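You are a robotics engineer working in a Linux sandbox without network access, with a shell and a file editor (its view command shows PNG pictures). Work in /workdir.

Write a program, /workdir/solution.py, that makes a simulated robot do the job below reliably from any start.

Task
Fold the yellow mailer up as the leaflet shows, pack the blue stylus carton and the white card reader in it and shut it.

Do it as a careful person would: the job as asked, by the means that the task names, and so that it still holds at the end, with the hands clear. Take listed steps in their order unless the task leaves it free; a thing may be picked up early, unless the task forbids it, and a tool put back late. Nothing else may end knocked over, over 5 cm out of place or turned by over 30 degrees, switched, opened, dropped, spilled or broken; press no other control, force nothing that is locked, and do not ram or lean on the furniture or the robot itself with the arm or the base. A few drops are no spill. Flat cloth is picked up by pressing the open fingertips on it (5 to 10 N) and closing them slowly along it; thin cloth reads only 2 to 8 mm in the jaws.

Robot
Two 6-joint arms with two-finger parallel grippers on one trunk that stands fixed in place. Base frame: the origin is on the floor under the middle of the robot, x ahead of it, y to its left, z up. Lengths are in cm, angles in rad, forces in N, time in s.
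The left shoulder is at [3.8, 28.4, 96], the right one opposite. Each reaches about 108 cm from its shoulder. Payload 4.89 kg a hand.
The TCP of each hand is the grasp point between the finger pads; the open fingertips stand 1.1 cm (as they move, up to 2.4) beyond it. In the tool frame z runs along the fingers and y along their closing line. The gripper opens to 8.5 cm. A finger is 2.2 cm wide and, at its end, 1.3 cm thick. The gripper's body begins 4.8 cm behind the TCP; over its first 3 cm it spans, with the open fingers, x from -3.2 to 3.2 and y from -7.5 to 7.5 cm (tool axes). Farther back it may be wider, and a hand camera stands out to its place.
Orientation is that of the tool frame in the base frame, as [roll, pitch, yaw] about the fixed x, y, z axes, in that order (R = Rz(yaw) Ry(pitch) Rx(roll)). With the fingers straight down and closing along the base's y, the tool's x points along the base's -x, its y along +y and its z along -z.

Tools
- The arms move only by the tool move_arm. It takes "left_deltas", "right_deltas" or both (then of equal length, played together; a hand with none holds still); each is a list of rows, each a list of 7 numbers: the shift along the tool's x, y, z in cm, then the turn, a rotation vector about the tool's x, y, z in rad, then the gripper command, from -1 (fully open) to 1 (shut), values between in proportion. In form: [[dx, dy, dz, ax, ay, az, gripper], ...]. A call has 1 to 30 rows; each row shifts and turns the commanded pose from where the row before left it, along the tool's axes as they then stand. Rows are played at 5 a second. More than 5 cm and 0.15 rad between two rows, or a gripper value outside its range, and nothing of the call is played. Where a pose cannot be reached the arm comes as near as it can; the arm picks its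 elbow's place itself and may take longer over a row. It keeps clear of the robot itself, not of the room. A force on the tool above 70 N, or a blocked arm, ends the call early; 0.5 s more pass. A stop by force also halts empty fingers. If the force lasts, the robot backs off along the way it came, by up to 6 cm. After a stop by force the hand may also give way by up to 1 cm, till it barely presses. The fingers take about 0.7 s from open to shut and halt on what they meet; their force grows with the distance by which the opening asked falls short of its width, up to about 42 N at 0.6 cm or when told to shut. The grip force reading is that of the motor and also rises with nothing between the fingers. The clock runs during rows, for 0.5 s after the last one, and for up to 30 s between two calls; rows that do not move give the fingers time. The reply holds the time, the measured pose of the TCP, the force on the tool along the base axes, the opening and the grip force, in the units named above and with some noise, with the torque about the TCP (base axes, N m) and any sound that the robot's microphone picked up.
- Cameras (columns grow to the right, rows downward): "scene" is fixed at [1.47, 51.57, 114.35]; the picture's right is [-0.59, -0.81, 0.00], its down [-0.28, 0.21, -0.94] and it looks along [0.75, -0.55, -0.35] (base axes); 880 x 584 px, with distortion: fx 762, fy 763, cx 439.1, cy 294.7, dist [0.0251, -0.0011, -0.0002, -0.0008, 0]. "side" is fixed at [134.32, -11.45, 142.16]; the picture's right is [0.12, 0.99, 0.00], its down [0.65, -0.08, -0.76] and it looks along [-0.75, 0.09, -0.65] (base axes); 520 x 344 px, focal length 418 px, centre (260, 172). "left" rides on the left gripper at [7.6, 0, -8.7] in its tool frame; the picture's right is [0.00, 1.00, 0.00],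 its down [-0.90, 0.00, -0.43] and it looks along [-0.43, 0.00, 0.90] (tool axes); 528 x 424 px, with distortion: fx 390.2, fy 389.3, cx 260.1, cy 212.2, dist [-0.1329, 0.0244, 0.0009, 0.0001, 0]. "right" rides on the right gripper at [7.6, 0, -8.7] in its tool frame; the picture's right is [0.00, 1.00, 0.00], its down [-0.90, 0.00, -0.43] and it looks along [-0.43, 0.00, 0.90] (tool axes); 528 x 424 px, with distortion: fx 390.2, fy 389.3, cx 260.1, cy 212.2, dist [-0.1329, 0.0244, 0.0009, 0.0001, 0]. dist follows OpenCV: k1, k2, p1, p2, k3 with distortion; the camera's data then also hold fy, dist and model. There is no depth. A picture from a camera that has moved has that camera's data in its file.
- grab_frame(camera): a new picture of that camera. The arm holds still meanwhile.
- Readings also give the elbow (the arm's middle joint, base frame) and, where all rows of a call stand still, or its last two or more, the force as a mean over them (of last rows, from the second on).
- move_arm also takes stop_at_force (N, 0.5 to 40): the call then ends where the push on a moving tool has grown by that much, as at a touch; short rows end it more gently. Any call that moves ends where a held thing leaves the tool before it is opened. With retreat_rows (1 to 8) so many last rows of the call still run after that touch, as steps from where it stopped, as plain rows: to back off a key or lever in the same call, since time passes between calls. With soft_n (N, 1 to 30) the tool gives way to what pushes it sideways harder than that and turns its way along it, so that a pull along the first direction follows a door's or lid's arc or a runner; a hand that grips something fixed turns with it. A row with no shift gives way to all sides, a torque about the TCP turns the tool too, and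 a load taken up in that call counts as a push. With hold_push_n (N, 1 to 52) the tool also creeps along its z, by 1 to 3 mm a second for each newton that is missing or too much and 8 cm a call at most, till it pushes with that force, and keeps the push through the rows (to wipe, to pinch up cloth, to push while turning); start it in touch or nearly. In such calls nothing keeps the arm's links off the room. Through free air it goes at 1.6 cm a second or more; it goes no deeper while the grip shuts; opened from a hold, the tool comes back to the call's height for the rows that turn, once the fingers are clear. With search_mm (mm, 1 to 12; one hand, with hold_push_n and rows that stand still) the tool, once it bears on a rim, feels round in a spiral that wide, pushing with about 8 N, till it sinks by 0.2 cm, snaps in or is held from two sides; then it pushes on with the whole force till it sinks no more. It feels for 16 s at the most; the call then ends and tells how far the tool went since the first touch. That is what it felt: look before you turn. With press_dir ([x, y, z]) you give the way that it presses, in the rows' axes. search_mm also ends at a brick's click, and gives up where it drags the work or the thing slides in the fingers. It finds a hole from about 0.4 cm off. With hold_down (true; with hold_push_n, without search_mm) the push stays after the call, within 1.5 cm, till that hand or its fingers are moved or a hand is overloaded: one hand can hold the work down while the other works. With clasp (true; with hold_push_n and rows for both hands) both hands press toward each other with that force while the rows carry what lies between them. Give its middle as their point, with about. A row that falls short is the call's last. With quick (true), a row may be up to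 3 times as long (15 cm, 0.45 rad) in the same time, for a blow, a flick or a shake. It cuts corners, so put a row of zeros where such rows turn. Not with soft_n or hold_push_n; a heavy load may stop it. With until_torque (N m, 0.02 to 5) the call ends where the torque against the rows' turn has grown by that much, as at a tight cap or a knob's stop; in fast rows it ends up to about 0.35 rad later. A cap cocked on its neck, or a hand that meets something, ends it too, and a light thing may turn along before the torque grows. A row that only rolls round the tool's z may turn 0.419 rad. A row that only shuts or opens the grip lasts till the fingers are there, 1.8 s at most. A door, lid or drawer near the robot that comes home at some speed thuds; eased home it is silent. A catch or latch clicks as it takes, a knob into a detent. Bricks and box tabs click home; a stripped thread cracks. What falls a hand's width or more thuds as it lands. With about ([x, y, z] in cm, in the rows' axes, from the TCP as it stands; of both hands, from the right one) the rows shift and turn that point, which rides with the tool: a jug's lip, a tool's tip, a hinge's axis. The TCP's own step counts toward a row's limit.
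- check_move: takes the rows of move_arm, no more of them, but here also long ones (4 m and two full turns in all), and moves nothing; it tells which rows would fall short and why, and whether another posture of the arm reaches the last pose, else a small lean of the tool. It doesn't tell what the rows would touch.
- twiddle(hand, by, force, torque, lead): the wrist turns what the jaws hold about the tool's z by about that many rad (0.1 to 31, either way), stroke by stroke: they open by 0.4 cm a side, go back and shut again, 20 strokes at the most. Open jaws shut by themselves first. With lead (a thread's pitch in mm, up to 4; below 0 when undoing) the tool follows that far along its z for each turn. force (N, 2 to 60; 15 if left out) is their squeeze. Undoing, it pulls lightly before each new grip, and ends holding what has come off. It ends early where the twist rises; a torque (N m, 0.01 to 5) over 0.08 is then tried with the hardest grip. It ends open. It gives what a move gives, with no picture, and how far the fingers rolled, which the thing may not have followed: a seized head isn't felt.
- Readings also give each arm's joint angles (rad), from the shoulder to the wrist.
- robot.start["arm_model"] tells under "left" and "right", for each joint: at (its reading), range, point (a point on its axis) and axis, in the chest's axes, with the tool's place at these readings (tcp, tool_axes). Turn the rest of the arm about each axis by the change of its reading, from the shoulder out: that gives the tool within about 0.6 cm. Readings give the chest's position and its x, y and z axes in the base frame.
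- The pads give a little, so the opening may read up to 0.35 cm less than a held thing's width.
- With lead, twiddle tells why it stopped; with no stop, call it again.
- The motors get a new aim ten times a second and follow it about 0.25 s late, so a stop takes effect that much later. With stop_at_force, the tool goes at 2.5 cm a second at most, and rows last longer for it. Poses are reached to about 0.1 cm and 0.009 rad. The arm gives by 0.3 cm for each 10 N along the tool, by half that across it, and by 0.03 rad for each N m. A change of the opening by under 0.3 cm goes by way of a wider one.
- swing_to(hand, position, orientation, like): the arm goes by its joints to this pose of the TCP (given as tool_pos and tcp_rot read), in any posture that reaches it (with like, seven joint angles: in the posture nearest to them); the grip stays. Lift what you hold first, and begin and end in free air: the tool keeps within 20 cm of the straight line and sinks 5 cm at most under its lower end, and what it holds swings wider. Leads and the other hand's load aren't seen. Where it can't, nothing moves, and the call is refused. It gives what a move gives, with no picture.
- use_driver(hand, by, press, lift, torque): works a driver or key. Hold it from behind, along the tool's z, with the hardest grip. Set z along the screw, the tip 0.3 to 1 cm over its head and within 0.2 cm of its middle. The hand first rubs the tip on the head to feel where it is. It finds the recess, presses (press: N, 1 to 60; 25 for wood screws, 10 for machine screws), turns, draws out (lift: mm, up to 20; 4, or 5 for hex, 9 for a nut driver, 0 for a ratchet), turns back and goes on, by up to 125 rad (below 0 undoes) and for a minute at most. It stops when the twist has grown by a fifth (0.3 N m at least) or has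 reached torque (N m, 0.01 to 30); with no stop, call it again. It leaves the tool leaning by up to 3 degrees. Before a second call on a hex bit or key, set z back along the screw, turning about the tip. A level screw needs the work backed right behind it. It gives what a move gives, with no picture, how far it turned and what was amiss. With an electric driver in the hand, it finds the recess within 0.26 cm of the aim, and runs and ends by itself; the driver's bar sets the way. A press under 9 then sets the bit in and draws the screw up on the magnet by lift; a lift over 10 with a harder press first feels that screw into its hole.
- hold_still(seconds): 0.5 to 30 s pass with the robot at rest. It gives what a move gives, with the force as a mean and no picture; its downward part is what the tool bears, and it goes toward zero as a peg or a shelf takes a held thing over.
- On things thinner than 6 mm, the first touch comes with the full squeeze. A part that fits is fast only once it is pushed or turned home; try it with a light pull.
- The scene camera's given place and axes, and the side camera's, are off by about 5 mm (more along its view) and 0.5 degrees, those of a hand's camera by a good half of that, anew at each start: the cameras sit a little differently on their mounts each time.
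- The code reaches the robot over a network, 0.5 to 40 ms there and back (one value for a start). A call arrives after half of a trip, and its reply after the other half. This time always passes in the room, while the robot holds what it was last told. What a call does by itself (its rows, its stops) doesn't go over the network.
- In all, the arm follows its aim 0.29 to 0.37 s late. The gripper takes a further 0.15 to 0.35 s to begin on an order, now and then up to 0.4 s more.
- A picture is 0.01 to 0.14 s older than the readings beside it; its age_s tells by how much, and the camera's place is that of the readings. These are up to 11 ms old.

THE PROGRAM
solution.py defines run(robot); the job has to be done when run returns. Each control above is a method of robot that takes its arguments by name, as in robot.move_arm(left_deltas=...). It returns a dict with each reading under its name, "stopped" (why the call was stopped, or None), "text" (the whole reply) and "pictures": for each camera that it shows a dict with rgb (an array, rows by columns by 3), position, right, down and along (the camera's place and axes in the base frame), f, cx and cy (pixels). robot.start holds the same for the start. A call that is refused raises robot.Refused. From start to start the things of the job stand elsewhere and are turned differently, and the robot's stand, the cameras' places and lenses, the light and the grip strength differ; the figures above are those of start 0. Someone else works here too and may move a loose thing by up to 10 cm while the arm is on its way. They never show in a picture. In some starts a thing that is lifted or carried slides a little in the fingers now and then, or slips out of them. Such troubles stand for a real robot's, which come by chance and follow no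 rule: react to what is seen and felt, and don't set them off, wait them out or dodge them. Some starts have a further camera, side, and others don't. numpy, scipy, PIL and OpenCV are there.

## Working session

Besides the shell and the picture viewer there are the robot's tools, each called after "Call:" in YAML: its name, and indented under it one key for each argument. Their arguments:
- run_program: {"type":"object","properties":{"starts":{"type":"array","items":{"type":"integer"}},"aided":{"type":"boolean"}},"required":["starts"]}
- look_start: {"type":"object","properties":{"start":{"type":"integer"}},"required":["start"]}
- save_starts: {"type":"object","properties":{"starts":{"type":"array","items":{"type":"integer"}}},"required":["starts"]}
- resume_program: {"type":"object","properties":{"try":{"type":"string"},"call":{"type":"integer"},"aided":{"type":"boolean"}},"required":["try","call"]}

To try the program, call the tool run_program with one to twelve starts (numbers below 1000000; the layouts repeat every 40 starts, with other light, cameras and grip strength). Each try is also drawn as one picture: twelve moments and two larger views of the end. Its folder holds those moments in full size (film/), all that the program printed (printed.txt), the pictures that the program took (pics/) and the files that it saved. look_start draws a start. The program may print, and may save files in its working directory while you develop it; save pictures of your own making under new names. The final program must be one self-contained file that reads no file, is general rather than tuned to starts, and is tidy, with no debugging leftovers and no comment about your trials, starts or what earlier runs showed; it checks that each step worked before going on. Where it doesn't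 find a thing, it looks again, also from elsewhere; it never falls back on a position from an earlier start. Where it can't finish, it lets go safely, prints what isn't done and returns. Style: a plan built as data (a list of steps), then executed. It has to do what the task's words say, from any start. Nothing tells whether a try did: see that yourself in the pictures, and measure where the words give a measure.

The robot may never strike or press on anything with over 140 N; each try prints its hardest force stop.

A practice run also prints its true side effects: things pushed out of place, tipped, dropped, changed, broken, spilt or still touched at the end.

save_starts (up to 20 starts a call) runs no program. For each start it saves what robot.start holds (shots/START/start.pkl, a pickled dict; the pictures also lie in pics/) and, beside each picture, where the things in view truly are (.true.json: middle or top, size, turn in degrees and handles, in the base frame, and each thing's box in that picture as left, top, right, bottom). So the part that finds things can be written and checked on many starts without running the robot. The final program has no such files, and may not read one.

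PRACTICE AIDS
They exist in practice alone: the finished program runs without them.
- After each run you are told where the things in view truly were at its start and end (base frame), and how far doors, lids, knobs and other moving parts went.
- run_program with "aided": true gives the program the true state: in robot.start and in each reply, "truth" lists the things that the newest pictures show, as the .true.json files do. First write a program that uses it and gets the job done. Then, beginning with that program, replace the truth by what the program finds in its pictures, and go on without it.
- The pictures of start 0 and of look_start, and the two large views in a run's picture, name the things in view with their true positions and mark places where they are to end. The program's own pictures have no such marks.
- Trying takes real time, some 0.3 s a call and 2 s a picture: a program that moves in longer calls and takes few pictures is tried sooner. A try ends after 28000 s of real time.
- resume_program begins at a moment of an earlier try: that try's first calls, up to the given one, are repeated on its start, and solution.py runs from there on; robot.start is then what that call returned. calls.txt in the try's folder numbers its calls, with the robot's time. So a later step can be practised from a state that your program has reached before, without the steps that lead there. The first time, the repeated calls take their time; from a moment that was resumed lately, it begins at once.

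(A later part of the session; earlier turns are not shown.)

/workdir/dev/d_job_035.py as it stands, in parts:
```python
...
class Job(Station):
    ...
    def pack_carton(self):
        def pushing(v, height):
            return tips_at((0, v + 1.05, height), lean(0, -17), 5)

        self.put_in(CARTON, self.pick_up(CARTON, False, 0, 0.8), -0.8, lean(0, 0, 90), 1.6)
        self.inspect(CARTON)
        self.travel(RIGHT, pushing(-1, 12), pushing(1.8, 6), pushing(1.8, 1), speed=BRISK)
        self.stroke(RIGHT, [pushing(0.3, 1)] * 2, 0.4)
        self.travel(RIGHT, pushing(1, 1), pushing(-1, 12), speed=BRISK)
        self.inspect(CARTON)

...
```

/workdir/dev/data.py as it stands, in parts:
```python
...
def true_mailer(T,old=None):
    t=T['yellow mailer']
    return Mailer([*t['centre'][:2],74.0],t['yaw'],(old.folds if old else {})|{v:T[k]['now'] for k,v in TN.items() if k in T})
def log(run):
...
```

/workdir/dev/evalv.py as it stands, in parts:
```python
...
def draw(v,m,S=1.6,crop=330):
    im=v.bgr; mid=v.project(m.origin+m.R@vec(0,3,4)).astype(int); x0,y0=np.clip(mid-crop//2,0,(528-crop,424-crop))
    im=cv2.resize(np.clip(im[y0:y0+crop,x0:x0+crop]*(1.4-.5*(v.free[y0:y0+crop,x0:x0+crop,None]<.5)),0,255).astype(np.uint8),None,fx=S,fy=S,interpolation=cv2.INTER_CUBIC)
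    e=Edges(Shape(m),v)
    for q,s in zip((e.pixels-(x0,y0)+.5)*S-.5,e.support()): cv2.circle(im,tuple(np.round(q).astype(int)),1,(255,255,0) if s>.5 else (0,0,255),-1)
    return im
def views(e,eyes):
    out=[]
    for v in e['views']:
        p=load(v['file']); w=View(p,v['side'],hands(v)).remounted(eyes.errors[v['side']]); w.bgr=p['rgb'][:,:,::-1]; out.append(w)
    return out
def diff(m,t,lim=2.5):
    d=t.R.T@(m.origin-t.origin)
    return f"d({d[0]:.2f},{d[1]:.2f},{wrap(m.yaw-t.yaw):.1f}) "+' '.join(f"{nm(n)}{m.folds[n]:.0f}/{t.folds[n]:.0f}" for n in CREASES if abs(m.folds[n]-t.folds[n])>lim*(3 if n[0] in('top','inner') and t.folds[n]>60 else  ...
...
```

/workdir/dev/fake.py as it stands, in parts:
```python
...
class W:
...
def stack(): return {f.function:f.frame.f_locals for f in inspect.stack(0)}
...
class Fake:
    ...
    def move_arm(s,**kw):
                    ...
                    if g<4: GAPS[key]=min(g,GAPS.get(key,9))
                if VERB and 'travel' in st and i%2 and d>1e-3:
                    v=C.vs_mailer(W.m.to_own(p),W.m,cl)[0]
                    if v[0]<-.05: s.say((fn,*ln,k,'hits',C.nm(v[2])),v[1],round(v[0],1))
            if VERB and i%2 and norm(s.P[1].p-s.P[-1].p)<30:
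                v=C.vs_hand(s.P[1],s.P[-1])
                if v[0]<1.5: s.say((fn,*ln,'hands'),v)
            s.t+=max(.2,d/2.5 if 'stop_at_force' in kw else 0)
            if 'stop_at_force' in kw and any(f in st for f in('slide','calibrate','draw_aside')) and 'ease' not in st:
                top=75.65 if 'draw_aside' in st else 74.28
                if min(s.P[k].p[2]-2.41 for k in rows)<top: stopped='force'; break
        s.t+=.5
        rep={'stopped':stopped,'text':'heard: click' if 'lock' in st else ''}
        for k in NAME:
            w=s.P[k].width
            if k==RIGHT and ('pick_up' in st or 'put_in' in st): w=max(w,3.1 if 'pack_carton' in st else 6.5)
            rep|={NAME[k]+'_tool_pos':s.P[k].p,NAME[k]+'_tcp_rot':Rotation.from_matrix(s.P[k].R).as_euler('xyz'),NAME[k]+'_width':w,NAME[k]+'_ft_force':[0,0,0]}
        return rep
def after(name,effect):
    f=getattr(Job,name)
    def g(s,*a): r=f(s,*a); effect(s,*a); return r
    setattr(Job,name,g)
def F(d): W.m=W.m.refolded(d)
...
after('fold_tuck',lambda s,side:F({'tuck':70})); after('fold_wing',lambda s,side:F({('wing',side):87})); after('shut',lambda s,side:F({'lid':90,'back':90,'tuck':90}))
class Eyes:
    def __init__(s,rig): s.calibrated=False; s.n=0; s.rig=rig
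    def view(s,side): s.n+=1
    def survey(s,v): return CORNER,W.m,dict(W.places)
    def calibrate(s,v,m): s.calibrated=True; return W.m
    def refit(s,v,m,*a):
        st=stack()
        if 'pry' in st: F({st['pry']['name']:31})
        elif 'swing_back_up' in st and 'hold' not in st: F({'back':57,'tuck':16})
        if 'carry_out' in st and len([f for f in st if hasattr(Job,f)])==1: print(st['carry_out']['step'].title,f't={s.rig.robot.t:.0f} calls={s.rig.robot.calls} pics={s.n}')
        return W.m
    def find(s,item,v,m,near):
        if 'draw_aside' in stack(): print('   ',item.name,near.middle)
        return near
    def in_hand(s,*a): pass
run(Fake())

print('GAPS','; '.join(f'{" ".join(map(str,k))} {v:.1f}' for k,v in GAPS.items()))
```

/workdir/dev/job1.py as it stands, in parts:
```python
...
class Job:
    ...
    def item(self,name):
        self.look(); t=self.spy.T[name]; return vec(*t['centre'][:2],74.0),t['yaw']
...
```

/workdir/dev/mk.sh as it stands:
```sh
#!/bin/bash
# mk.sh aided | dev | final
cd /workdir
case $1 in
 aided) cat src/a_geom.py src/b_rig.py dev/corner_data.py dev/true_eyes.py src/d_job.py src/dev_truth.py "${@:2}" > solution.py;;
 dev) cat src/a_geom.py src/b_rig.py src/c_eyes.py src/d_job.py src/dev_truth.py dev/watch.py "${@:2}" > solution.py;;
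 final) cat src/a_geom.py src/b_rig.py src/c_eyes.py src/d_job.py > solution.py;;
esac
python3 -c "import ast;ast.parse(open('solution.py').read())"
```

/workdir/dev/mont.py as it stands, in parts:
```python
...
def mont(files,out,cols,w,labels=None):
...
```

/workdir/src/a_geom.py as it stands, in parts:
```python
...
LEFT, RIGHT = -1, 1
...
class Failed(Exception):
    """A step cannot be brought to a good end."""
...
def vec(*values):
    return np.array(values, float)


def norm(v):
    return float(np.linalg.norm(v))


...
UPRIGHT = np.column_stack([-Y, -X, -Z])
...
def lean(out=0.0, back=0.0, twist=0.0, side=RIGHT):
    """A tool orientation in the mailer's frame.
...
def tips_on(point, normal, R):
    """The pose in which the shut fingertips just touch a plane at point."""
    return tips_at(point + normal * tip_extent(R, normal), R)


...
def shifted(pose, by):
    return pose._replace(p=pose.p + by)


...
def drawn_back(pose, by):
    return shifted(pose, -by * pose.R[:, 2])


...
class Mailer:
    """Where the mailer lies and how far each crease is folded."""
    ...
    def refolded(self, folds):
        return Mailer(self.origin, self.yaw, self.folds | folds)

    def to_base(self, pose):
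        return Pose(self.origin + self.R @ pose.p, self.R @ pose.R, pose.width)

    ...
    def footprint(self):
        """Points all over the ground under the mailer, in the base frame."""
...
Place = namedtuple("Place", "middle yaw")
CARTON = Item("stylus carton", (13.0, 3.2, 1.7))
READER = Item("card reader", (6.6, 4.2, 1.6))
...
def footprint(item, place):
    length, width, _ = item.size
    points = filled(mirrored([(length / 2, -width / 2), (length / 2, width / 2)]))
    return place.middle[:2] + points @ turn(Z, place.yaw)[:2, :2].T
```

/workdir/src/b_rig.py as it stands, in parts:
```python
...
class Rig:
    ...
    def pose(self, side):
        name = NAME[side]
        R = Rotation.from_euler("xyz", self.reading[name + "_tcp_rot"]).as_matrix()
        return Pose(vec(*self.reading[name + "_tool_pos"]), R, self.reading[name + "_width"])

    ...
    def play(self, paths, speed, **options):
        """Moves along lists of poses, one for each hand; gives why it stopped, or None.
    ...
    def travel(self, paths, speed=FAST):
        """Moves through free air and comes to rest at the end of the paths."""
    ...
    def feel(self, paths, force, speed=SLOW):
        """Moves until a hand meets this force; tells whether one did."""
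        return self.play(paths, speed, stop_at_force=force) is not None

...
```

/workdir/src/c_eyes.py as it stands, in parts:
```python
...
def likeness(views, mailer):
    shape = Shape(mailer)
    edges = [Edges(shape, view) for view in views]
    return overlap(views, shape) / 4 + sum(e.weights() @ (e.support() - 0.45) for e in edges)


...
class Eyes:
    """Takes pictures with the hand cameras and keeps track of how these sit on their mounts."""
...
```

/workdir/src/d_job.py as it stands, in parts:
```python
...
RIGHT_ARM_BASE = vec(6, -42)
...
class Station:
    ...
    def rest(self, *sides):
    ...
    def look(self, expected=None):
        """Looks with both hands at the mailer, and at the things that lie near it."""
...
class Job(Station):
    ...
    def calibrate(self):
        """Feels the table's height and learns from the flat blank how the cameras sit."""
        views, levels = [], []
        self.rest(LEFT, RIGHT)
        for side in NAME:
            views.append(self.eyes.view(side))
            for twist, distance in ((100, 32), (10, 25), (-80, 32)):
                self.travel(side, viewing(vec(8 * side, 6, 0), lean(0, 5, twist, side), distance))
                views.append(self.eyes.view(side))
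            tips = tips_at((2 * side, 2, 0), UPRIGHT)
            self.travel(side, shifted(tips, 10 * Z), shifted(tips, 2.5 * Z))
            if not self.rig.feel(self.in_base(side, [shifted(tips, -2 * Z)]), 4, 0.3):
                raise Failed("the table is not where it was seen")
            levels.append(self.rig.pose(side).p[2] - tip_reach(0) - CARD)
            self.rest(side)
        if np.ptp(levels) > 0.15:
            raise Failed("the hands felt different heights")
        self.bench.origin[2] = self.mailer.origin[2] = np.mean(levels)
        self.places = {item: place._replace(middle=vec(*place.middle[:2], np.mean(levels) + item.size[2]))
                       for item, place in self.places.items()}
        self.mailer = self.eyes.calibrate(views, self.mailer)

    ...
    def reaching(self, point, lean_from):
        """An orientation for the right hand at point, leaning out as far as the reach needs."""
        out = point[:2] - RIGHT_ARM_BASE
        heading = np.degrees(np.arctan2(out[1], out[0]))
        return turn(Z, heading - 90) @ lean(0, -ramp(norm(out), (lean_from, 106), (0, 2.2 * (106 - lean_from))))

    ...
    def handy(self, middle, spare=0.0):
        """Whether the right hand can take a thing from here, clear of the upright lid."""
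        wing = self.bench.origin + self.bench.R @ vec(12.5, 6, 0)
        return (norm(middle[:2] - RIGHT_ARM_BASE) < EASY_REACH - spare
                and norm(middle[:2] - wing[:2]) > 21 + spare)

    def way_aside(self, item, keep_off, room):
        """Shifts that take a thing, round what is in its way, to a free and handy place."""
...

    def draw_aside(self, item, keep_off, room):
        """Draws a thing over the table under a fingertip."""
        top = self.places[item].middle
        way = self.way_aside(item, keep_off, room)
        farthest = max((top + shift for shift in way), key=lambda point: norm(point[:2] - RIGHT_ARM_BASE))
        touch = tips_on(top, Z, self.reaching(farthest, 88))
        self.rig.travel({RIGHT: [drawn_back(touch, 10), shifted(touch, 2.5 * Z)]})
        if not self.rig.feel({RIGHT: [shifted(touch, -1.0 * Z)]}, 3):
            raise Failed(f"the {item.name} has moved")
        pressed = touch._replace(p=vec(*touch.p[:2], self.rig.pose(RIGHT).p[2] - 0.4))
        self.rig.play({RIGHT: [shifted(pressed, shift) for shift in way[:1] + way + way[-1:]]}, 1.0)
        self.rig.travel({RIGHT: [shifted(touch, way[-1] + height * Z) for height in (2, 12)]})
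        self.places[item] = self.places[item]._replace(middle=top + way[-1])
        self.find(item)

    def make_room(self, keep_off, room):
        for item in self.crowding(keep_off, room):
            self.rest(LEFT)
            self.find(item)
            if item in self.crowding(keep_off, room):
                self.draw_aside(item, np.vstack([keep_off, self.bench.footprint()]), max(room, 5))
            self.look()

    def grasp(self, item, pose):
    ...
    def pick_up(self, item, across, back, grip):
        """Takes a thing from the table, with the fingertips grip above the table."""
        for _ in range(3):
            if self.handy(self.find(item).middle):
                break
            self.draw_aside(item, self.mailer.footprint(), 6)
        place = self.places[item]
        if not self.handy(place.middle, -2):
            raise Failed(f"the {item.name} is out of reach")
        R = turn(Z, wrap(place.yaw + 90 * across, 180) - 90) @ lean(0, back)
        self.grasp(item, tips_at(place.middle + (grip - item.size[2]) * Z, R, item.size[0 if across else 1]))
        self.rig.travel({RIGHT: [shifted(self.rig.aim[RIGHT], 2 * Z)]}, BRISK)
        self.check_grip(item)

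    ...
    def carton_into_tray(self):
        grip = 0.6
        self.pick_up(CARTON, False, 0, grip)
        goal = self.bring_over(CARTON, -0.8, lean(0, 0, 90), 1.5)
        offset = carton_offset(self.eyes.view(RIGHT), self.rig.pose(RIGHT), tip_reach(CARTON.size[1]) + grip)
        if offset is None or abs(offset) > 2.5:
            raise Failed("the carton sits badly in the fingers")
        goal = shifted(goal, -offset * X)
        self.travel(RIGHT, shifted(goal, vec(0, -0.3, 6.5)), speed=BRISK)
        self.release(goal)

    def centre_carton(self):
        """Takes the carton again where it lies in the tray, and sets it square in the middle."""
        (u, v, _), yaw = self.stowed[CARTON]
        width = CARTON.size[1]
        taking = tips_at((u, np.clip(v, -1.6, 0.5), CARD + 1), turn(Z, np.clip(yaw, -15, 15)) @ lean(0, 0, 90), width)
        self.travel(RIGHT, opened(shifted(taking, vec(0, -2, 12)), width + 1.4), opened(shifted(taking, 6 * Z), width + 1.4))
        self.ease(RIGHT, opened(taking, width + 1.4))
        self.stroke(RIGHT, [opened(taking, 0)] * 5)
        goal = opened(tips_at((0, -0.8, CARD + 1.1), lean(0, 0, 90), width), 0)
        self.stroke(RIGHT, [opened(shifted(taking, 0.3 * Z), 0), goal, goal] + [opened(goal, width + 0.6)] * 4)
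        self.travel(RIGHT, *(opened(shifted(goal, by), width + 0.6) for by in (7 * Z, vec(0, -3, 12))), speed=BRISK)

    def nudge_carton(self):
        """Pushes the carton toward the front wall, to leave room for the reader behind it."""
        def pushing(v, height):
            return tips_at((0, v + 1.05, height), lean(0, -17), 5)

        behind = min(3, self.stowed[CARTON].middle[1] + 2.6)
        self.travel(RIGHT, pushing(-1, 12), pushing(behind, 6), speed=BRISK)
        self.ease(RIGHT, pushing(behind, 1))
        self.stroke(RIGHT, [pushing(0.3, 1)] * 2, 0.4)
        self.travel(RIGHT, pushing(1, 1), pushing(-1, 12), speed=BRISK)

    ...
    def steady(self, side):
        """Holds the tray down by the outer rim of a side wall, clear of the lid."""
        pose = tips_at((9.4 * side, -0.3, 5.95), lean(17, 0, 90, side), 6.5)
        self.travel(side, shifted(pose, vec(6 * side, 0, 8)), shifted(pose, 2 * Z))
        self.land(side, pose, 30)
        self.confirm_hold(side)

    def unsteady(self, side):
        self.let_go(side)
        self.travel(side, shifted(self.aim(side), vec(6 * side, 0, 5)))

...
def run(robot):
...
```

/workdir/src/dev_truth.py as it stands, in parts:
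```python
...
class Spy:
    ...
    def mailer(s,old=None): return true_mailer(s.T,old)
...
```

```bash
cd /workdir; python3 - <<'EOF'
s=open('dev/fake.py').read()
s=s.replace("('pick_up' in st or 'put_in' in st)","('grasp' in st or 'pick_up' in st or 'bring_over' in st)")
i=s.index("class Eyes"); j=s.index("run(Fake())")
s=s[:i]+'''class Eyes:
    def __init__(s,rig): s.calibrated=False; s.n=0; s.rig=rig
    def view(s,side): s.n+=1
    def find_blank(s,v,g): return W.m
    def calibrate(s,v,m): s.calibrated=True; return W.m
    def refit(s,v,m,expected):
        st=stack(); F(expected)
        if 'carry_out' in st and len([f for f in st if hasattr(Job,f)])==1: print(st['carry_out']['step'].title,f't={s.rig.robot.t:.0f} calls={s.rig.robot.calls} pics={s.n}')
        return W.m
def table_corner(*a): return CORNER
def carton_offset(*a): return 0.2
def spotted(v,item,around,radius):
    st=stack()
    if 'inspect' in st: W.places[item]=Place(W.m.origin+W.m.R@vec(0 if 'nudged' in W.__dict__ or 'centred' in W.__dict__ else .8,2.5 if item==READER else -2 if 'nudged' in W.__dict__ else -.8,2),W.m.yaw)
    elif 'draw_aside' in st: W.places[item]=st['draw_aside']['self'].places[item]; print('   ',item.name,W.places[item].middle)
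    return W.places[item]
after('nudge_carton',lambda s:setattr(W,'nudged',1)); after('centre_carton',lambda s:setattr(W,'centred',1))
'''+s[j:]
open('dev/fake.py','w').write(s)
EOF
cat dev/corner_data.py; export OMP_NUM_THREADS=1; python3 dev/fake.py 38 38.9 15.3 v 2>&1 | cut -c1-400 > /tmp/a.txt &
python3 dev/fake.py 3 42 16 2>&1 | cut -c1-600 | grep -v "t=" ; wait; cat /tmp/a.txt
```

```text
CORNERS=[((67.2,19.0),(39.5,15.4)),((64.1,-1.9),(36.7,11.7)),((67.2,7.2),(37,13.3)),((75.1,10.2),(39.8,15.9)),((67.5,3.9),(42,8.5)),((73.3,-.1),(39,9.2)),((63.9,6.0),(41,12.5))]
    stylus carton [ 88.3 -17.7  75.7]
   slid [61.82 16.85 74.  ] -95.80000000000001
   slid [61.53 16.53 74.  ] -90.58
take its measure: the hands felt different heights
    card reader [ 85.8 -10.5  75.6]
The mailer is folded, packed and shut.
GAPS draw_aside 560 right stretch 2.7; calibrate 235 right stretch 3.7; pry 270 left stretch 3.9; raise_back 351 left leaflet 3.3; turn_ear 376 left leaflet 2.7; turn_ear 377 left leaflet 3.2; shut 771 right stretch 3.3
find the blank and the things t=7 calls=3 pics=5
   slid [61.24 10.47 74.  ] -40.0
   slid [58.49 15.2  74.  ] -85.0
   slid [58.41 15.74 74.  ] -89.5
lay the blank square t=48 calls=18 pics=13
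take its measure: the hands felt different heights
take its measure t=82 calls=30 pics=23
take its measure t=116 calls=42 pics=33
      pry/stroke 274 hands (np.float64(1.4363540153377585), 'box', 'cam')
raise the front wall t=169 calls=63 pics=37
      swing_back_up 326 -1 hits lid pad- -0.2
raise the back wall t=273 calls=100 pics=42
turn the right ears in t=318 calls=117 pics=45
turn the left ears in t=363 calls=134 pics=48
roll the left wall over its ears t=444 calls=162 pics=53
roll the right wall over its ears t=506 calls=185 pics=57
    stylus carton [ 88.4 -14.2  75.7]
      release 620 1 hits lid outer- -0.5
      release 620 1 hits tuck outer- -0.5
      centre_carton 638 1 hits tuck outer- -0.6
      centre_carton 643 1 hits lid outer- -0.7
      centre_carton 643 1 hits tuck outer- -0.6
pack the stylus carton t=574 calls=214 pics=67
    card reader [86.1 -9.9 75.6]
pack the card reader t=615 calls=232 pics=74
      fold_wing 721 -1 hits wingL link+ -0.5
fold the tuck flap and the left wing t=663 calls=250 pics=77
      fold_wing 721 1 hits wingR link- -0.5
fold the right wing t=695 calls=265 pics=80
shut the lid t=729 calls=279 pics=83
The mailer is folded, packed and shut.
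GAPS raise_back 351 left leaflet 3.3; turn_ear 376 left leaflet 2.8; turn_ear 377 left leaflet 3.3; roll 431 left sideb 3.9; find 505 right stretch 1.8; draw_aside 556 right stretch 3.4; grasp 576 right stretch 3.9; draw_aside 557 right stretch 3.8; draw_aside 560 right stretch 3.9
```

```bash
cd /workdir; cat > dev/ed.py <<'EOF'
def rep(s,a,b):
    assert s.count(a)>=1,a
    return s.replace(a,b)
def cut(s,a,b,new):
    i=s.index(a); j=s.index(b,i); return s[:i]+new+s[j:]
def rd(n): return open(f'/workdir/src/{n}.py').read()
def wr(n,s): open(f'/workdir/src/{n}.py','w').write(s)
EOF
cd dev; python3 - <<'EOF'
from ed import *
s=rd('d_job')
s=cut(s,"    def draw_aside","    def make_room",'''    def drag(self, item, touch, way):
        """Sets the fingertips on a thing and draws it along by the shifts in way."""
        self.rig.travel({RIGHT: [drawn_back(touch, 10), shifted(touch, 2.5 * Z)]})
        if not self.rig.feel({RIGHT: [shifted(touch, -1.0 * Z)]}, 3):
            raise Failed(f"the {item.name} has moved")
        pressed = touch._replace(p=vec(*touch.p[:2], self.rig.pose(RIGHT).p[2] - 0.4))
        self.rig.play({RIGHT: [shifted(pressed, shift) for shift in way[:1] + way + way[-1:]]}, 1.0)
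        self.rig.travel({RIGHT: [shifted(touch, way[-1] + height * Z) for height in (2, 12)]})

    def draw_aside(self, item, keep_off, room):
        top = self.places[item].middle
        way = self.way_aside(item, keep_off, room)
        farthest = max((top + shift for shift in way), key=lambda point: norm(point[:2] - RIGHT_ARM_BASE))
        self.drag(item, tips_on(top, Z, self.reaching(farthest, 88)), way)
        self.places[item] = self.places[item]._replace(middle=top + way[-1])

''')
s=cut(s,"    def centre_carton","    def nudge_carton",'''    def centre_carton(self):
        """Draws the carton to the middle of the tray, clear of where wings and tuck flap go."""
        u, v, z = self.stowed[CARTON].middle
        self.steady(LEFT)
        touch = self.mailer.to_base(tips_on(vec(u, max(v, -2.4), z), Z, UPRIGHT))
        way = self.mailer.R @ vec(-u, max(0, -1.5 - v), 0)
        self.drag(CARTON, touch, [share * way for share in np.linspace(0, 1, 5)])
        self.rest(RIGHT)
        self.unsteady(LEFT)

''')
s=rep(s,'''max(room, 5))
            self.look()''','''max(room, 5))
                self.find(item)
            self.look()''')
s=rep(s,'''        for _ in range(3):
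            if self.handy(self.find(item).middle):
                break
            self.draw_aside(item, self.mailer.footprint(), 6)
        place = self.places[item]
''','''        place = self.find(item)
        for _ in range(3):
            if not self.handy(place.middle):
                self.draw_aside(item, self.mailer.footprint(), 6)
                place = self.find(item)
''')
s=rep(s,"np.ptp(levels) > 0.15","np.ptp(levels) > 0.35")
s=rep(s,"lean(0, 0, 90), 1.5)","lean(0, 0, 90), 1.6)")
wr('d_job',s)
EOF
cd ..; OMP_NUM_THREADS=1 python3 dev/fake.py 7 34.8 12 v 2>&1 | cut -c1-400 | grep -v "t="; dev/mk.sh dev
```

```text
   slid [56.48  7.66 74.  ] -51.0
   slid [54.4  11.99 74.  ] -86.1
      pry/stroke 274 hands (np.float64(1.4363540153377554), 'box', 'cam')
      swing_back_up 326 -1 hits lid pad- -0.2
pack the stylus carton: the stylus carton is out of reach
pack the stylus carton: the stylus carton is out of reach
pack the stylus carton: the stylus carton is out of reach
pack the stylus carton: the stylus carton is out of reach
Stopped: still not right after 4 tries. Not done: pack the stylus carton; pack the card reader; fold the tuck flap and the left wing; fold the right wing; shut the lid.
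GAPS raise_back 351 left leaflet 3.5; turn_ear 376 left leaflet 3.3; turn_ear 377 left leaflet 3.5; roll 430 left sideb 3.2; roll 431 left sideb 3.0; roll 432 left sideb 3.5; drag 552 right stretch 2.9; drag 553 right stretch 2.9; drag 556 right stretch 2.9
```

```bash
cd /workdir; python3 - <<'EOF'
s=open('dev/fake.py').read()
s=s.replace("run(Fake())","after('draw_aside',lambda s,item,*a:W.places.update({item:s.places[item]}))\nrun(Fake())").replace("for f in('slide','calibrate','draw_aside'))","for f in('slide','calibrate','drag'))").replace("top=75.65 if 'draw_aside' in st","top=75.95 if 'centre_carton' in st else 75.65 if 'drag' in st")
open('dev/fake.py','w').write(s)
EOF
OMP_NUM_THREADS=1 python3 dev/fake.py 7 34.8 12 v 2>&1 | cut -c1-300 | grep -v "t="
```

```text
   slid [56.48  7.66 74.  ] -51.0
   slid [54.4  11.99 74.  ] -86.1
      pry/stroke 274 hands (np.float64(1.4363540153377554), 'box', 'cam')
      swing_back_up 326 -1 hits lid pad- -0.2
      release 622 1 hits lid outer- -0.5
      release 622 1 hits tuck outer- -0.5
      steady 743 -1 hits wingL outer+ -0.9
      drag 552 hands (np.float64(0.18736292090924722), 'outer+', 'box')
      drag 557 hands (np.float64(-0.6126370790907782), 'outer+', 'box')
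      fold_wing 721 -1 hits wingL link+ -0.5
      fold_wing 721 1 hits wingR link- -0.5
The mailer is folded, packed and shut.
GAPS raise_back 351 left leaflet 3.5; turn_ear 376 left leaflet 3.3; turn_ear 377 left leaflet 3.5; roll 430 left sideb 3.2; roll 431 left sideb 3.0; roll 432 left sideb 3.5; drag 552 right stretch 2.9; drag 553 right stretch 2.9; drag 556 right stretch 2.9
```

Call:
run_program:
  starts: [41,42,43]
  aided: true

```text
start 41: the program ran to its end; ended at 904 s after 380 calls; force stops 0; side effects: none; picture: runs/038_start41/film.png
truly, at the start (base frame, cm): yellow mailer middle [70.5, 11.4, 74.1], turned 59.0 degrees; blue stylus carton middle [99.2, -5.4, 74.8], turned -174.0 degrees; yellow mailer inside top [70.2, 11.6, 74.3], turned 59.0 degrees; white card reader middle [79.5, -9.1, 74.8], turned 65.0 degrees; yellow mailer right lid wing middle [61.9, 28.1, 74.1], turned to 0.0 degrees (shut 90.0, open 0.0); yellow mailer lid middle [56.9, 19.6, 74.1], turned to -0.0 degrees (shut 90.0, open 0.0); yellow mailer right back ear middle [69.3, 24.7, 74.1], turned to 0.0 degrees (shut 90.0, open 0.0); yellow mailer back wall middle [63.6, 15.6, 74.1], turned to -0.0 degrees (shut 90.0, open 0.0); yellow mailer tuck flap middle [50.4, 23.5, 74.1], turned to -0.0 degrees (shut 90.0, open 0.0); yellow mailer right outer wall middle [76.6, 21.5, 74.1], turned to -0.0 degrees (shut 90.0, open 0.0); yellow mailer left lid wing middle [51.8, 11.2, 74.1], turned to 0.0 degrees (shut 90.0, open 0.0); yellow mailer right wall top middle [78.2, 24.3, 74.1], turned to -0.0 degrees (shut 90.0, open 0.0); yellow mailer left back ear middle [58.2, 6.3, 74.1], turned to 0.0 degrees (shut 90.0, open 0.0); yellow mailer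 left inner wall middle [61.2, -4.1, 74.1], turned to -0.0 degrees (shut 90.0, open 0.0); yellow mailer right inner wall middle [79.9, 27.0, 74.1], turned to -0.0 degrees (shut 90.0, open 0.0); yellow mailer left front ear middle [71.8, -1.9, 74.1], turned to -0.0 degrees (shut 90.0, open 0.0)
truly, at the end (base frame, cm): yellow mailer middle [59.7, 16.6, 74.1], turned -83.0 degrees; blue stylus carton middle [56.9, 15.3, 75.1], turned -85.0 degrees; yellow mailer inside top [60.1, 16.7, 74.3], turned -83.0 degrees; white card reader middle [61.1, 16.2, 75.1], turned 104.0 degrees; yellow mailer left wall top middle [58.7, 25.1, 80.0], turned to 82.7 degrees (shut 90.0, open 0.0); yellow mailer right wall top middle [60.7, 8.2, 80.0], turned to 89.9 degrees (shut 90.0, open 0.0); yellow mailer left front ear middle [55.5, 24.7, 77.1], turned to 89.4 degrees (shut 90.0, open 0.0); yellow mailer right front ear middle [57.5, 7.8, 77.1], turned to 89.4 degrees (shut 90.0, open 0.0); yellow mailer left lid wing middle [58.8, 24.3, 77.6], turned to 89.0 degrees (shut 90.0, open 0.0); yellow mailer left outer wall middle [58.6, 25.4, 77.1], turned to 89.6 degrees (shut 90.0, open 0.0); yellow mailer left inner wall middle [58.7, 24.7, 77.2], turned to 96.5 degrees (shut 90.0, open 0.0); yellow mailer right lid wing middle [60.7, 9.0, 77.6], turned to 90.5 degrees (shut 90.0, open 0.0); yellow mailer right outer wall middle [60.8, 7.8, 77.1], turned to 89.5 degrees (shut 90.0, open 0.0); yellow mailer right inner wall middle [60.7, 8.5, 77.1], turned to 89.4 degrees (shut 90.0, open 0.0); yellow mailer lid middle [59.7, 16.6, 79.7], turned to 91.1 degrees (shut 90.0, open 0.0); yellow mailer left back ear middle [61.5, 25.4, 76.9], turned to 89.5 degrees (shut 90.0, open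 0.0)
truly, parts that move: yellow mailer right lid wing turns from 90 (shut) to 0 (open) degrees: 0 at the start, 0 to 145.4 on the way, 90.5 at the end; yellow mailer lid turns from 90 (shut) to 0 (open) degrees: -0 at the start, -2.2 to 91.3 on the way, 91.1 at the end; yellow mailer right back ear turns from 90 (shut) to 0 (open) degrees: 0 at the start, -21.2 to 149.5 on the way, 89.4 at the end; yellow mailer back wall turns from 90 (shut) to 0 (open) degrees: -0 at the start, -0 to 146.9 on the way, 91.3 at the end; yellow mailer tuck flap turns from 90 (shut) to 0 (open) degrees: -0 at the start, -2.7 to 134.5 on the way, 88.3 at the end; yellow mailer right outer wall turns from 90 (shut) to 0 (open) degrees: -0 at the start, -3.3 to 90.5 on the way, 89.5 at the end; yellow mailer left lid wing turns from 90 (shut) to 0 (open) degrees: 0 at the start, -0.7 to 139.2 on the way, 89 at the end; yellow mailer right wall top turns from 90 (shut) to 0 (open) degrees: -0 at the start, -0.9 to 93.8 on the way, 89.9 at the end
    stylus [99.2 -5.4 75.7] -174.0
    card r [79.5 -9.1 75.6] 65.0
#8 t12   @ 70.5 11.4 74.1 59.0 0
corner [38.94 16.88]
#15 t31   @ 64.9 10.5 74.2 -3.0 0
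#22 t51   @ 62.4 12.2 74.2 -48.0 0
#29 t71   @ 59.4 16.5 74.2 -87.0 0
#64 t137  front=32 @ 60.1 16.5 74.1 -87.0 0
#78 t170  front=86 feL=-29 feR=-29
#90 t203  tuck=33 @ 59.7 16.5 74.1 -87.0 0
   eye#90 1 a0.95 d(0.02,0.03,-0.02,0.3) tuck40/33
#106 t242  front=83 back=59 tuck=16 innerR=2
#123 t291  back=84 beL=-9 beR=-9 @ 59.4 16.5 74.2 -86.0 0
#143 t345  front=77 back=72 feR=80 beR=78
#163 t399  front=74 back=68 feL=84 beL=83
#175 t433  front=86 back=85 tuck=18
#181 t448  innerL=31
   ! 190 heard: click
#198 t496  feL=89 beL=89 outerL=90 topL=85 innerL=94
#203 t512  innerL=96
#209 t528  innerR=26 @ 59.8 16.9 74.1 -86.0 0
   ! 219 heard: click
#233 t589  topL=83 feR=89 beR=89 outerR=90 topR=92 innerR=87
   eye#233 2 a0.92 d(0.04,0.05,-0.02,-0.5) beR106/89
    stylus [ 90.  -18.6  75.7] -175.0
    offset 0.3 true [0.44 0.03 2.04] 0
    stylus [59.3 16.4 76. ] -86.0 own [ 0.24 -0.72  2.  ]
    stylus [58.1 16.4 76. ] -89.0 own [ 0.14 -1.82  2.  ]
    card r [ 81.2 -11.   75.6] 65.0
    card r [62.4 16.8 75.9] 95.0 own [0.12 2.5  1.9 ]
#307 t747  tuck=69 wingL=46 wingR=7 @ 59.6 16.7 74.1 -83.0 0
   eye#307 2 a0.90 d(-0.09,0.04,-0.02,-0.0) feR84/89 wingR0/7
#311 t757  wingR=2
#324 t786  wingL=89 wingR=6 @ 59.3 16.6 74.1 -82.0 0
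   eye#324 2 a0.92 d(-0.08,0.09,-0.02,-0.5) lid-7/-1
#343 t827  back=87 topR=91 innerR=89 wingR=86
#348 t837   @ 59.6 16.6 74.2 -83.0 0
#362 t864  back=89 wingR=90
#380 t904  front=84 back=91 lid=91 tuck=88
The mailer is folded, packed and shut.

start 42: the program ran to its end; ended at 930 s after 393 calls; force stops 0; side effects: none; picture: runs/038_start42/film.png
truly, at the start (base frame, cm): yellow mailer middle [66.8, 2.6, 74.1], turned -30.0 degrees; blue stylus carton middle [86.1, -22.6, 74.8], turned -111.0 degrees; yellow mailer inside top [67.0, 3.0, 74.3], turned -30.0 degrees; white card reader middle [95.3, -12.1, 74.8], turned 172.0 degrees; yellow mailer left lid wing middle [66.1, 21.4, 74.1], turned to 0.0 degrees (shut 90.0, open 0.0); yellow mailer left back ear middle [61.3, 14.8, 74.1], turned to 0.0 degrees (shut 90.0, open 0.0); yellow mailer left inner wall middle [51.0, 11.6, 74.1], turned to -0.0 degrees (shut 90.0, open 0.0); yellow mailer left wall top middle [53.7, 10.0, 74.1], turned to -0.0 degrees (shut 90.0, open 0.0); yellow mailer left outer wall middle [56.5, 8.4, 74.1], turned to -0.0 degrees (shut 90.0, open 0.0); yellow mailer lid middle [74.6, 16.5, 74.1], turned to -0.0 degrees (shut 90.0, open 0.0); yellow mailer back wall middle [70.7, 9.7, 74.1], turned to -0.0 degrees (shut 90.0, open 0.0); yellow mailer tuck flap middle [78.3, 23.1, 74.1], turned to -0.0 degrees (shut 90.0, open 0.0); magnifying glass middle [62.9, -60.1, 82.9], turned -131.0 degrees; yellow mailer left front ear middle [53.5, 1.0, 74.1], turned to -0.0 degrees (shut 90.0, open 0.0); yellow mailer right lid wing middle [83.2, 11.7, 74.1], turned to 0.0 degrees (shut 90.0, open 0.0); yellow mailer right front ear middle [72.2, -9.5,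 74.1], turned to -0.0 degrees (shut 90.0, open 0.0)
truly, at the end (base frame, cm): yellow mailer middle [55.0, 11.3, 74.1], turned -85.0 degrees; blue stylus carton middle [53.1, 10.7, 75.1], turned -85.0 degrees; yellow mailer inside top [55.4, 11.4, 74.3], turned -85.0 degrees; white card reader middle [57.3, 11.3, 75.1], turned 97.0 degrees; yellow mailer right wall top middle [55.7, 2.8, 80.0], turned to 89.0 degrees (shut 90.0, open 0.0); yellow mailer left wall top middle [54.3, 19.8, 80.0], turned to 78.4 degrees (shut 90.0, open 0.0); yellow mailer right front ear middle [52.5, 2.6, 77.1], turned to 89.4 degrees (shut 90.0, open 0.0); yellow mailer left front ear middle [51.1, 19.6, 77.1], turned to 89.4 degrees (shut 90.0, open 0.0); yellow mailer right lid wing middle [55.8, 3.7, 77.6], turned to 90.3 degrees (shut 90.0, open 0.0); yellow mailer left lid wing middle [54.5, 19.0, 77.6], turned to 89.6 degrees (shut 90.0, open 0.0); yellow mailer right outer wall middle [55.8, 2.5, 77.1], turned to 89.5 degrees (shut 90.0, open 0.0); yellow mailer right inner wall middle [55.7, 3.2, 77.1], turned to 90.3 degrees (shut 90.0, open 0.0); yellow mailer left outer wall middle [54.3, 20.2, 77.1], turned to 89.6 degrees (shut 90.0, open 0.0); yellow mailer left inner wall middle [54.4, 19.5, 77.3], turned to 100.7 degrees (shut 90.0, open 0.0); yellow mailer lid middle [55.1, 11.3, 79.7], turned to 91.1 degrees (shut 90.0, open 0.0); yellow mailer left back ear middle [57.2, 20.1, 76.9], turned to 89.5 degrees (shut 90.0, open 0.0)
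truly, parts that move: yellow mailer left lid wing turns from 90 (shut) to 0 (open) degrees: 0 at the start, 0 to 140.4 on the way, 89.6 at the end; yellow mailer left back ear turns from 90 (shut) to 0 (open) degrees: 0 at the start, -22.6 to 155 on the way, 89.5 at the end; yellow mailer left inner wall turns from 90 (shut) to 0 (open) degrees: -0 at the start, -0.1 to 136.4 on the way, 100.7 at the end; yellow mailer left wall top turns from 90 (shut) to 0 (open) degrees: -0 at the start, -0.1 to 80.4 on the way, 78.4 at the end; yellow mailer left outer wall turns from 90 (shut) to 0 (open) degrees: -0 at the start, -0 to 90.5 on the way, 89.6 at the end; yellow mailer lid turns from 90 (shut) to 0 (open) degrees: -0 at the start, -2.4 to 91.3 on the way, 91.1 at the end; yellow mailer back wall turns from 90 (shut) to 0 (open) degrees: -0 at the start, -0 to 147.5 on the way, 91.3 at the end; yellow mailer tuck flap turns from 90 (shut) to 0 (open) degrees: -0 at the start, -3.2 to 134.5 on the way, 88.3 at the end
    stylus [ 86.1 -22.6  75.7] -111.0
    card r [ 95.3 -12.1  75.6] 172.0
#8 t12   @ 66.8 2.6 74.1 -30.0 0
   item err card reader 8 [-2.01  1.35  0.29]
corner [35.04 11.74]
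#15 t29   @ 58.3 7.2 74.2 -28.0 0
#22 t47   @ 56.3 11.2 74.2 -84.0 0
#29 t61   @ 56.0 11.4 74.2 -86.0 0
#36 t75   @ 55.6 11.5 74.2 -87.0 0
#71 t139  front=32 @ 56.2 11.5 74.1 -87.0 0
#85 t172  front=87 feL=-31 feR=-31
#90 t184  front=84
#96 t203  tuck=32
#112 t244  front=87 back=60 tuck=16
#129 t294  back=84 beL=-9 beR=-9 @ 55.8 11.5 74.2 -86.0 0
#149 t348  front=78 back=74 feR=82 beR=80
#169 t404  front=75 back=70 feL=82 beL=81
#181 t436  front=87 back=85
#187 t452  innerL=30 @ 56.1 11.4 74.1 -86.0 0
   ! 196 heard: click
#204 t500  front=85 back=82 feL=89 beL=89 outerL=90 topL=80 innerL=99
#215 t531  innerR=27
   ! 224 heard: click
#239 t593  back=84 feR=89 beR=89 outerR=90 topR=91 innerR=88 @ 56.4 11.4 74.1 -86.0 0
    offset 0.05 true [ 0.32 -0.    2.23] 0
    stylus [55.6 11.2 76. ] -86.0 own [ 0.14 -0.81  2.  ]
    stylus [54.8 11.2 76. ] -86.0 own [ 0.09 -1.61  2.  ]
    card r [ 87.2 -12.3  75.6] 172.0
    card r [58.9 11.6 75.9] 94.0 own [-0.03  2.51  1.9 ]
#307 t739  tuck=70 wingL=86 wingR=3
#311 t750  wingR=0 @ 56.1 11.3 74.2 -85.0 0
#324 t780  wingL=90 wingR=3
#343 t821  topR=90 innerR=90 wingR=85
   eye#343 2 a0.92 d(-0.14,0.10,-0.01,0.7) lid-5/0
#362 t859  back=88 wingR=90
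   eye#367 1 a0.92 d(-0.26,0.14,-0.01,0.3)
shut the lid: a wing has caught on a side wall
#375 t890  back=91 lid=16 @ 55.0 11.4 74.1 -85.0 0
#393 t930  lid=91 tuck=88
   eye#393 2 a0.97 d(-0.23,0.14,-0.01,-0.1) tuck109/88
The mailer is folded, packed and shut.

start 43: the program ran to its end; ended at 893 s after 366 calls; force stops 0; side effects: none; picture: runs/038_start43/film.png
truly, at the start (base frame, cm): yellow mailer middle [67.2, 19.0, 74.1], turned -148.0 degrees; blue stylus carton middle [94.3, 2.3, 74.8], turned -19.0 degrees; yellow mailer inside top [67.4, 18.6, 74.3], turned -148.0 degrees; white card reader middle [89.8, -6.5, 74.8], turned 111.0 degrees; yellow mailer front wall middle [62.9, 25.8, 74.1], turned to 0.0 degrees (shut 90.0, open 0.0); yellow mailer right lid wing middle [67.2, 0.2, 74.1], turned to 0.0 degrees (shut 90.0, open 0.0); yellow mailer left front ear middle [72.1, 31.3, 74.1], turned to -0.0 degrees (shut 90.0, open 0.0); yellow mailer right back ear middle [62.2, 6.6, 74.1], turned to 0.0 degrees (shut 90.0, open 0.0); yellow mailer right front ear middle [53.9, 20.1, 74.1], turned to -0.0 degrees (shut 90.0, open 0.0); yellow mailer right inner wall middle [51.7, 9.4, 74.1], turned to -0.0 degrees (shut 90.0, open 0.0); yellow mailer right wall top middle [54.4, 11.1, 74.1], turned to -0.0 degrees (shut 90.0, open 0.0); yellow mailer left outer wall middle [77.2, 25.1, 74.1], turned to -0.0 degrees (shut 90.0, open 0.0); yellow mailer right outer wall middle [57.2, 12.8, 74.1], turned to -0.0 degrees (shut 90.0, open 0.0); yellow mailer tuck flap middle [79.5, -1.0, 74.1], turned to -0.0 degrees (shut 90.0, open 0.0); yellow mailer left wall top middle [79.9, 26.8, 74.1], turned to -0.0 degrees (shut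 90.0, open 0.0); yellow mailer lid middle [75.5, 5.4, 74.1], turned to -0.0 degrees (shut 90.0, open 0.0)
truly, at the end (base frame, cm): yellow mailer middle [59.9, 16.5, 74.1], turned -90.0 degrees; blue stylus carton middle [58.2, 16.4, 75.1], turned 92.0 degrees; yellow mailer inside top [60.3, 16.5, 74.3], turned -90.0 degrees; white card reader middle [62.5, 16.4, 75.1], turned 90.0 degrees; yellow mailer left wall top middle [59.9, 25.0, 80.0], turned to 81.3 degrees (shut 90.0, open 0.0); yellow mailer right wall top middle [59.9, 8.0, 80.0], turned to 87.2 degrees (shut 90.0, open 0.0); yellow mailer left lid wing middle [59.7, 24.2, 78.6], turned to 90.6 degrees (shut 90.0, open 0.0); yellow mailer right lid wing middle [59.7, 8.7, 78.6], turned to 88.9 degrees (shut 90.0, open 0.0); yellow mailer left front ear middle [56.7, 25.0, 77.2], turned to 89.4 degrees (shut 90.0, open 0.0); yellow mailer right front ear middle [56.7, 8.0, 77.2], turned to 89.4 degrees (shut 90.0, open 0.0); yellow mailer lid middle [60.0, 16.5, 80.6], turned to 80.6 degrees (shut 90.0, open 0.0); yellow mailer left outer wall middle [59.9, 25.3, 77.1], turned to 89.6 degrees (shut 90.0, open 0.0); yellow mailer left inner wall middle [59.9, 24.6, 77.2], turned to 98.0 degrees (shut 90.0, open 0.0); yellow mailer right outer wall middle [59.9, 7.6, 77.1], turned to 89.5 degrees (shut 90.0, open 0.0); yellow mailer tuck flap middle [55.0, 16.5, 78.8], turned to 95.4 degrees (shut 90.0, open 0.0); yellow mailer right inner wall middle [59.9, 8.3, 77.2], turned to 92.1 degrees (shut 90.0, open 0.0)
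truly, parts that move: yellow mailer front wall turns from 90 (shut) to 0 (open) degrees: 0 at the start, 0 to 157.7 on the way, 83.3 at the end; yellow mailer right lid wing turns from 90 (shut) to 0 (open) degrees: 0 at the start, -0.4 to 147.7 on the way, 88.9 at the end; yellow mailer left front ear turns from 90 (shut) to 0 (open) degrees: -0 at the start, -66.6 to 154 on the way, 89.4 at the end; yellow mailer right back ear turns from 90 (shut) to 0 (open) degrees: 0 at the start, -24.6 to 152.4 on the way, 89.4 at the end; yellow mailer right front ear turns from 90 (shut) to 0 (open) degrees: -0 at the start, -66.6 to 154.4 on the way, 89.4 at the end; yellow mailer right inner wall turns from 90 (shut) to 0 (open) degrees: -0 at the start, -0 to 136.2 on the way, 92.1 at the end; yellow mailer right wall top turns from 90 (shut) to 0 (open) degrees: -0 at the start, -0.2 to 90.7 on the way, 87.2 at the end; yellow mailer left outer wall turns from 90 (shut) to 0 (open) degrees: -0 at the start, -0 to 90.5 on the way, 89.6 at the end
    stylus [94.3  2.3 75.7] -19.0
    card r [89.8 -6.5 75.6] 111.0
#8 t12   @ 67.2 19.0 74.1 -148.0 0
corner [39.13 15.53]
#15 t29   @ 62.1 21.5 74.2 -149.0 0
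#22 t49   @ 59.5 17.0 74.2 -95.0 0
#29 t66   @ 58.8 16.5 74.2 -91.0 0
#64 t138  front=32 @ 59.4 16.4 74.1 -90.0 0
#78 t172  front=87 feL=-31 feR=-31
#83 t187  front=84
#90 t207  tuck=32 @ 59.0 16.5 74.1 -90.0 0
#106 t249  back=59 tuck=17
#124 t300  back=85 beL=-10 beR=-10
#144 t354  front=78 back=74 feR=81 beR=80
#165 t411  front=75 back=70 feL=80 beL=81
#177 t446  front=87 back=86
#183 t462  innerL=30
   ! 191 heard: click
#199 t508  front=83 back=83 feL=89 beL=89 outerL=90 topL=81 innerL=98
   eye#199 2 a0.92 d(0.04,0.13,-0.01,-0.2) beL82/89
#204 t522   @ 59.3 16.3 74.2 -90.0 0
#210 t538  innerR=29
   ! 219 heard: click
#236 t604  feR=89 beR=89 outerR=89 topR=90 innerR=90
   eye#236 2 a0.91 d(-0.08,0.13,-0.01,0.3) beR107/89
    stylus [ 88.8 -16.5  75.7] -12.0
    offset 0.45 true [0.56 0.02 2.28] 0
    stylus [59.  16.4 76. ] 90.0 own [-0.  -0.4  2. ]
    stylus [57.8 16.3 76. ] 92.0 own [ 0.1 -1.6  2. ]
    card r [85.7 -8.6 75.6] 111.0
    card r [62.  16.4 75.9] 89.0 own [0.  2.6 1.9]
#312 t771  tuck=72 wingL=85
#316 t781   @ 59.6 16.4 74.2 -90.0 0
#329 t811  wingL=91
#348 t852  back=87 topR=87 innerR=92 wingR=89 @ 59.9 16.5 74.1 -90.0 0
#366 t893  back=91 lid=81 tuck=95
   eye#366 2 a0.96 d(-0.05,0.16,-0.01,0.0) lid90/81
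The mailer is folded, packed and shut.
```

```bash
cd /workdir; python3 - <<'EOF'
import sys; sys.path.insert(0,'/workdir/dev')
from evalv import *
ims=[]
for run in('038_start43','038_start41'):
    L=log(run); e=[e for e in L if e['kind']=='refit'][-1]; eyes=Eyes(None); eyes.errors=e['errors']; eyes.calibrated=True
    vs=views(e,eyes); t=true_mailer(e['T']); m0=Mailer(*e['before']); m=eyes.refit(vs,m0,e['expected']); print(diff(m,t),likeness(vs,m),likeness(vs,t),[round(likeness(vs,m.refolded({'lid':a}))) for a in range(74,102,2)])
    if run=='038_start43': ims+=[draw(v,m,2.4,200) for v in vs]+[draw(v,t,2.4,200) for v in vs]
    else: ims+=[draw(v,m,2.4,200) for v in vs]
mont(ims,'pics/m1.png',4,480)
EOF
grep -n "" runs/038_start43/calls.txt | tail -16; ls runs/038_start43/film
```

```text
d(-0.05,0.16,0.0) lid90/81 beL84/90 feR92/89 beR109/89 7684.55872116106 7681.069367225149 [7603, 7660, 7700, 7723, 7718, 7708, 7705, 7693, 7687, 7690, 7681, 7687, 7683, 7678]
d(-0.11,0.05,-0.1) front88/84 tuck84/88 feR84/89 beR107/89 7710.478785889165 7677.039228768168 [7280, 7333, 7389, 7515, 7582, 7632, 7673, 7700, 7720, 7709, 7699, 7696, 7704, 7702]
351:351 860.0 s move_arm
352:352 861.5 s move_arm
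353:353 861.6 s grab_frame
354:354 864.9 s move_arm
355:355 870.2 s move_arm
356:356 877.8 s move_arm
357:357 879.3 s move_arm
358:358 882.4 s move_arm
359:359 884.5 s move_arm
360:360 887.0 s move_arm
361:361 888.1 s move_arm
362:362 889.6 s move_arm
363:363 891.1 s move_arm
364:364 893.4 s move_arm
365:365 893.4 s grab_frame
366:366 893.5 s grab_frame
00_0s.png
01_44s.png
02_69s.png
03_109s.png
04_160s.png
05_203s.png
06_283s.png
07_362s.png
08_503s.png
09_693s.png
10_771s.png
11_893s.png
```

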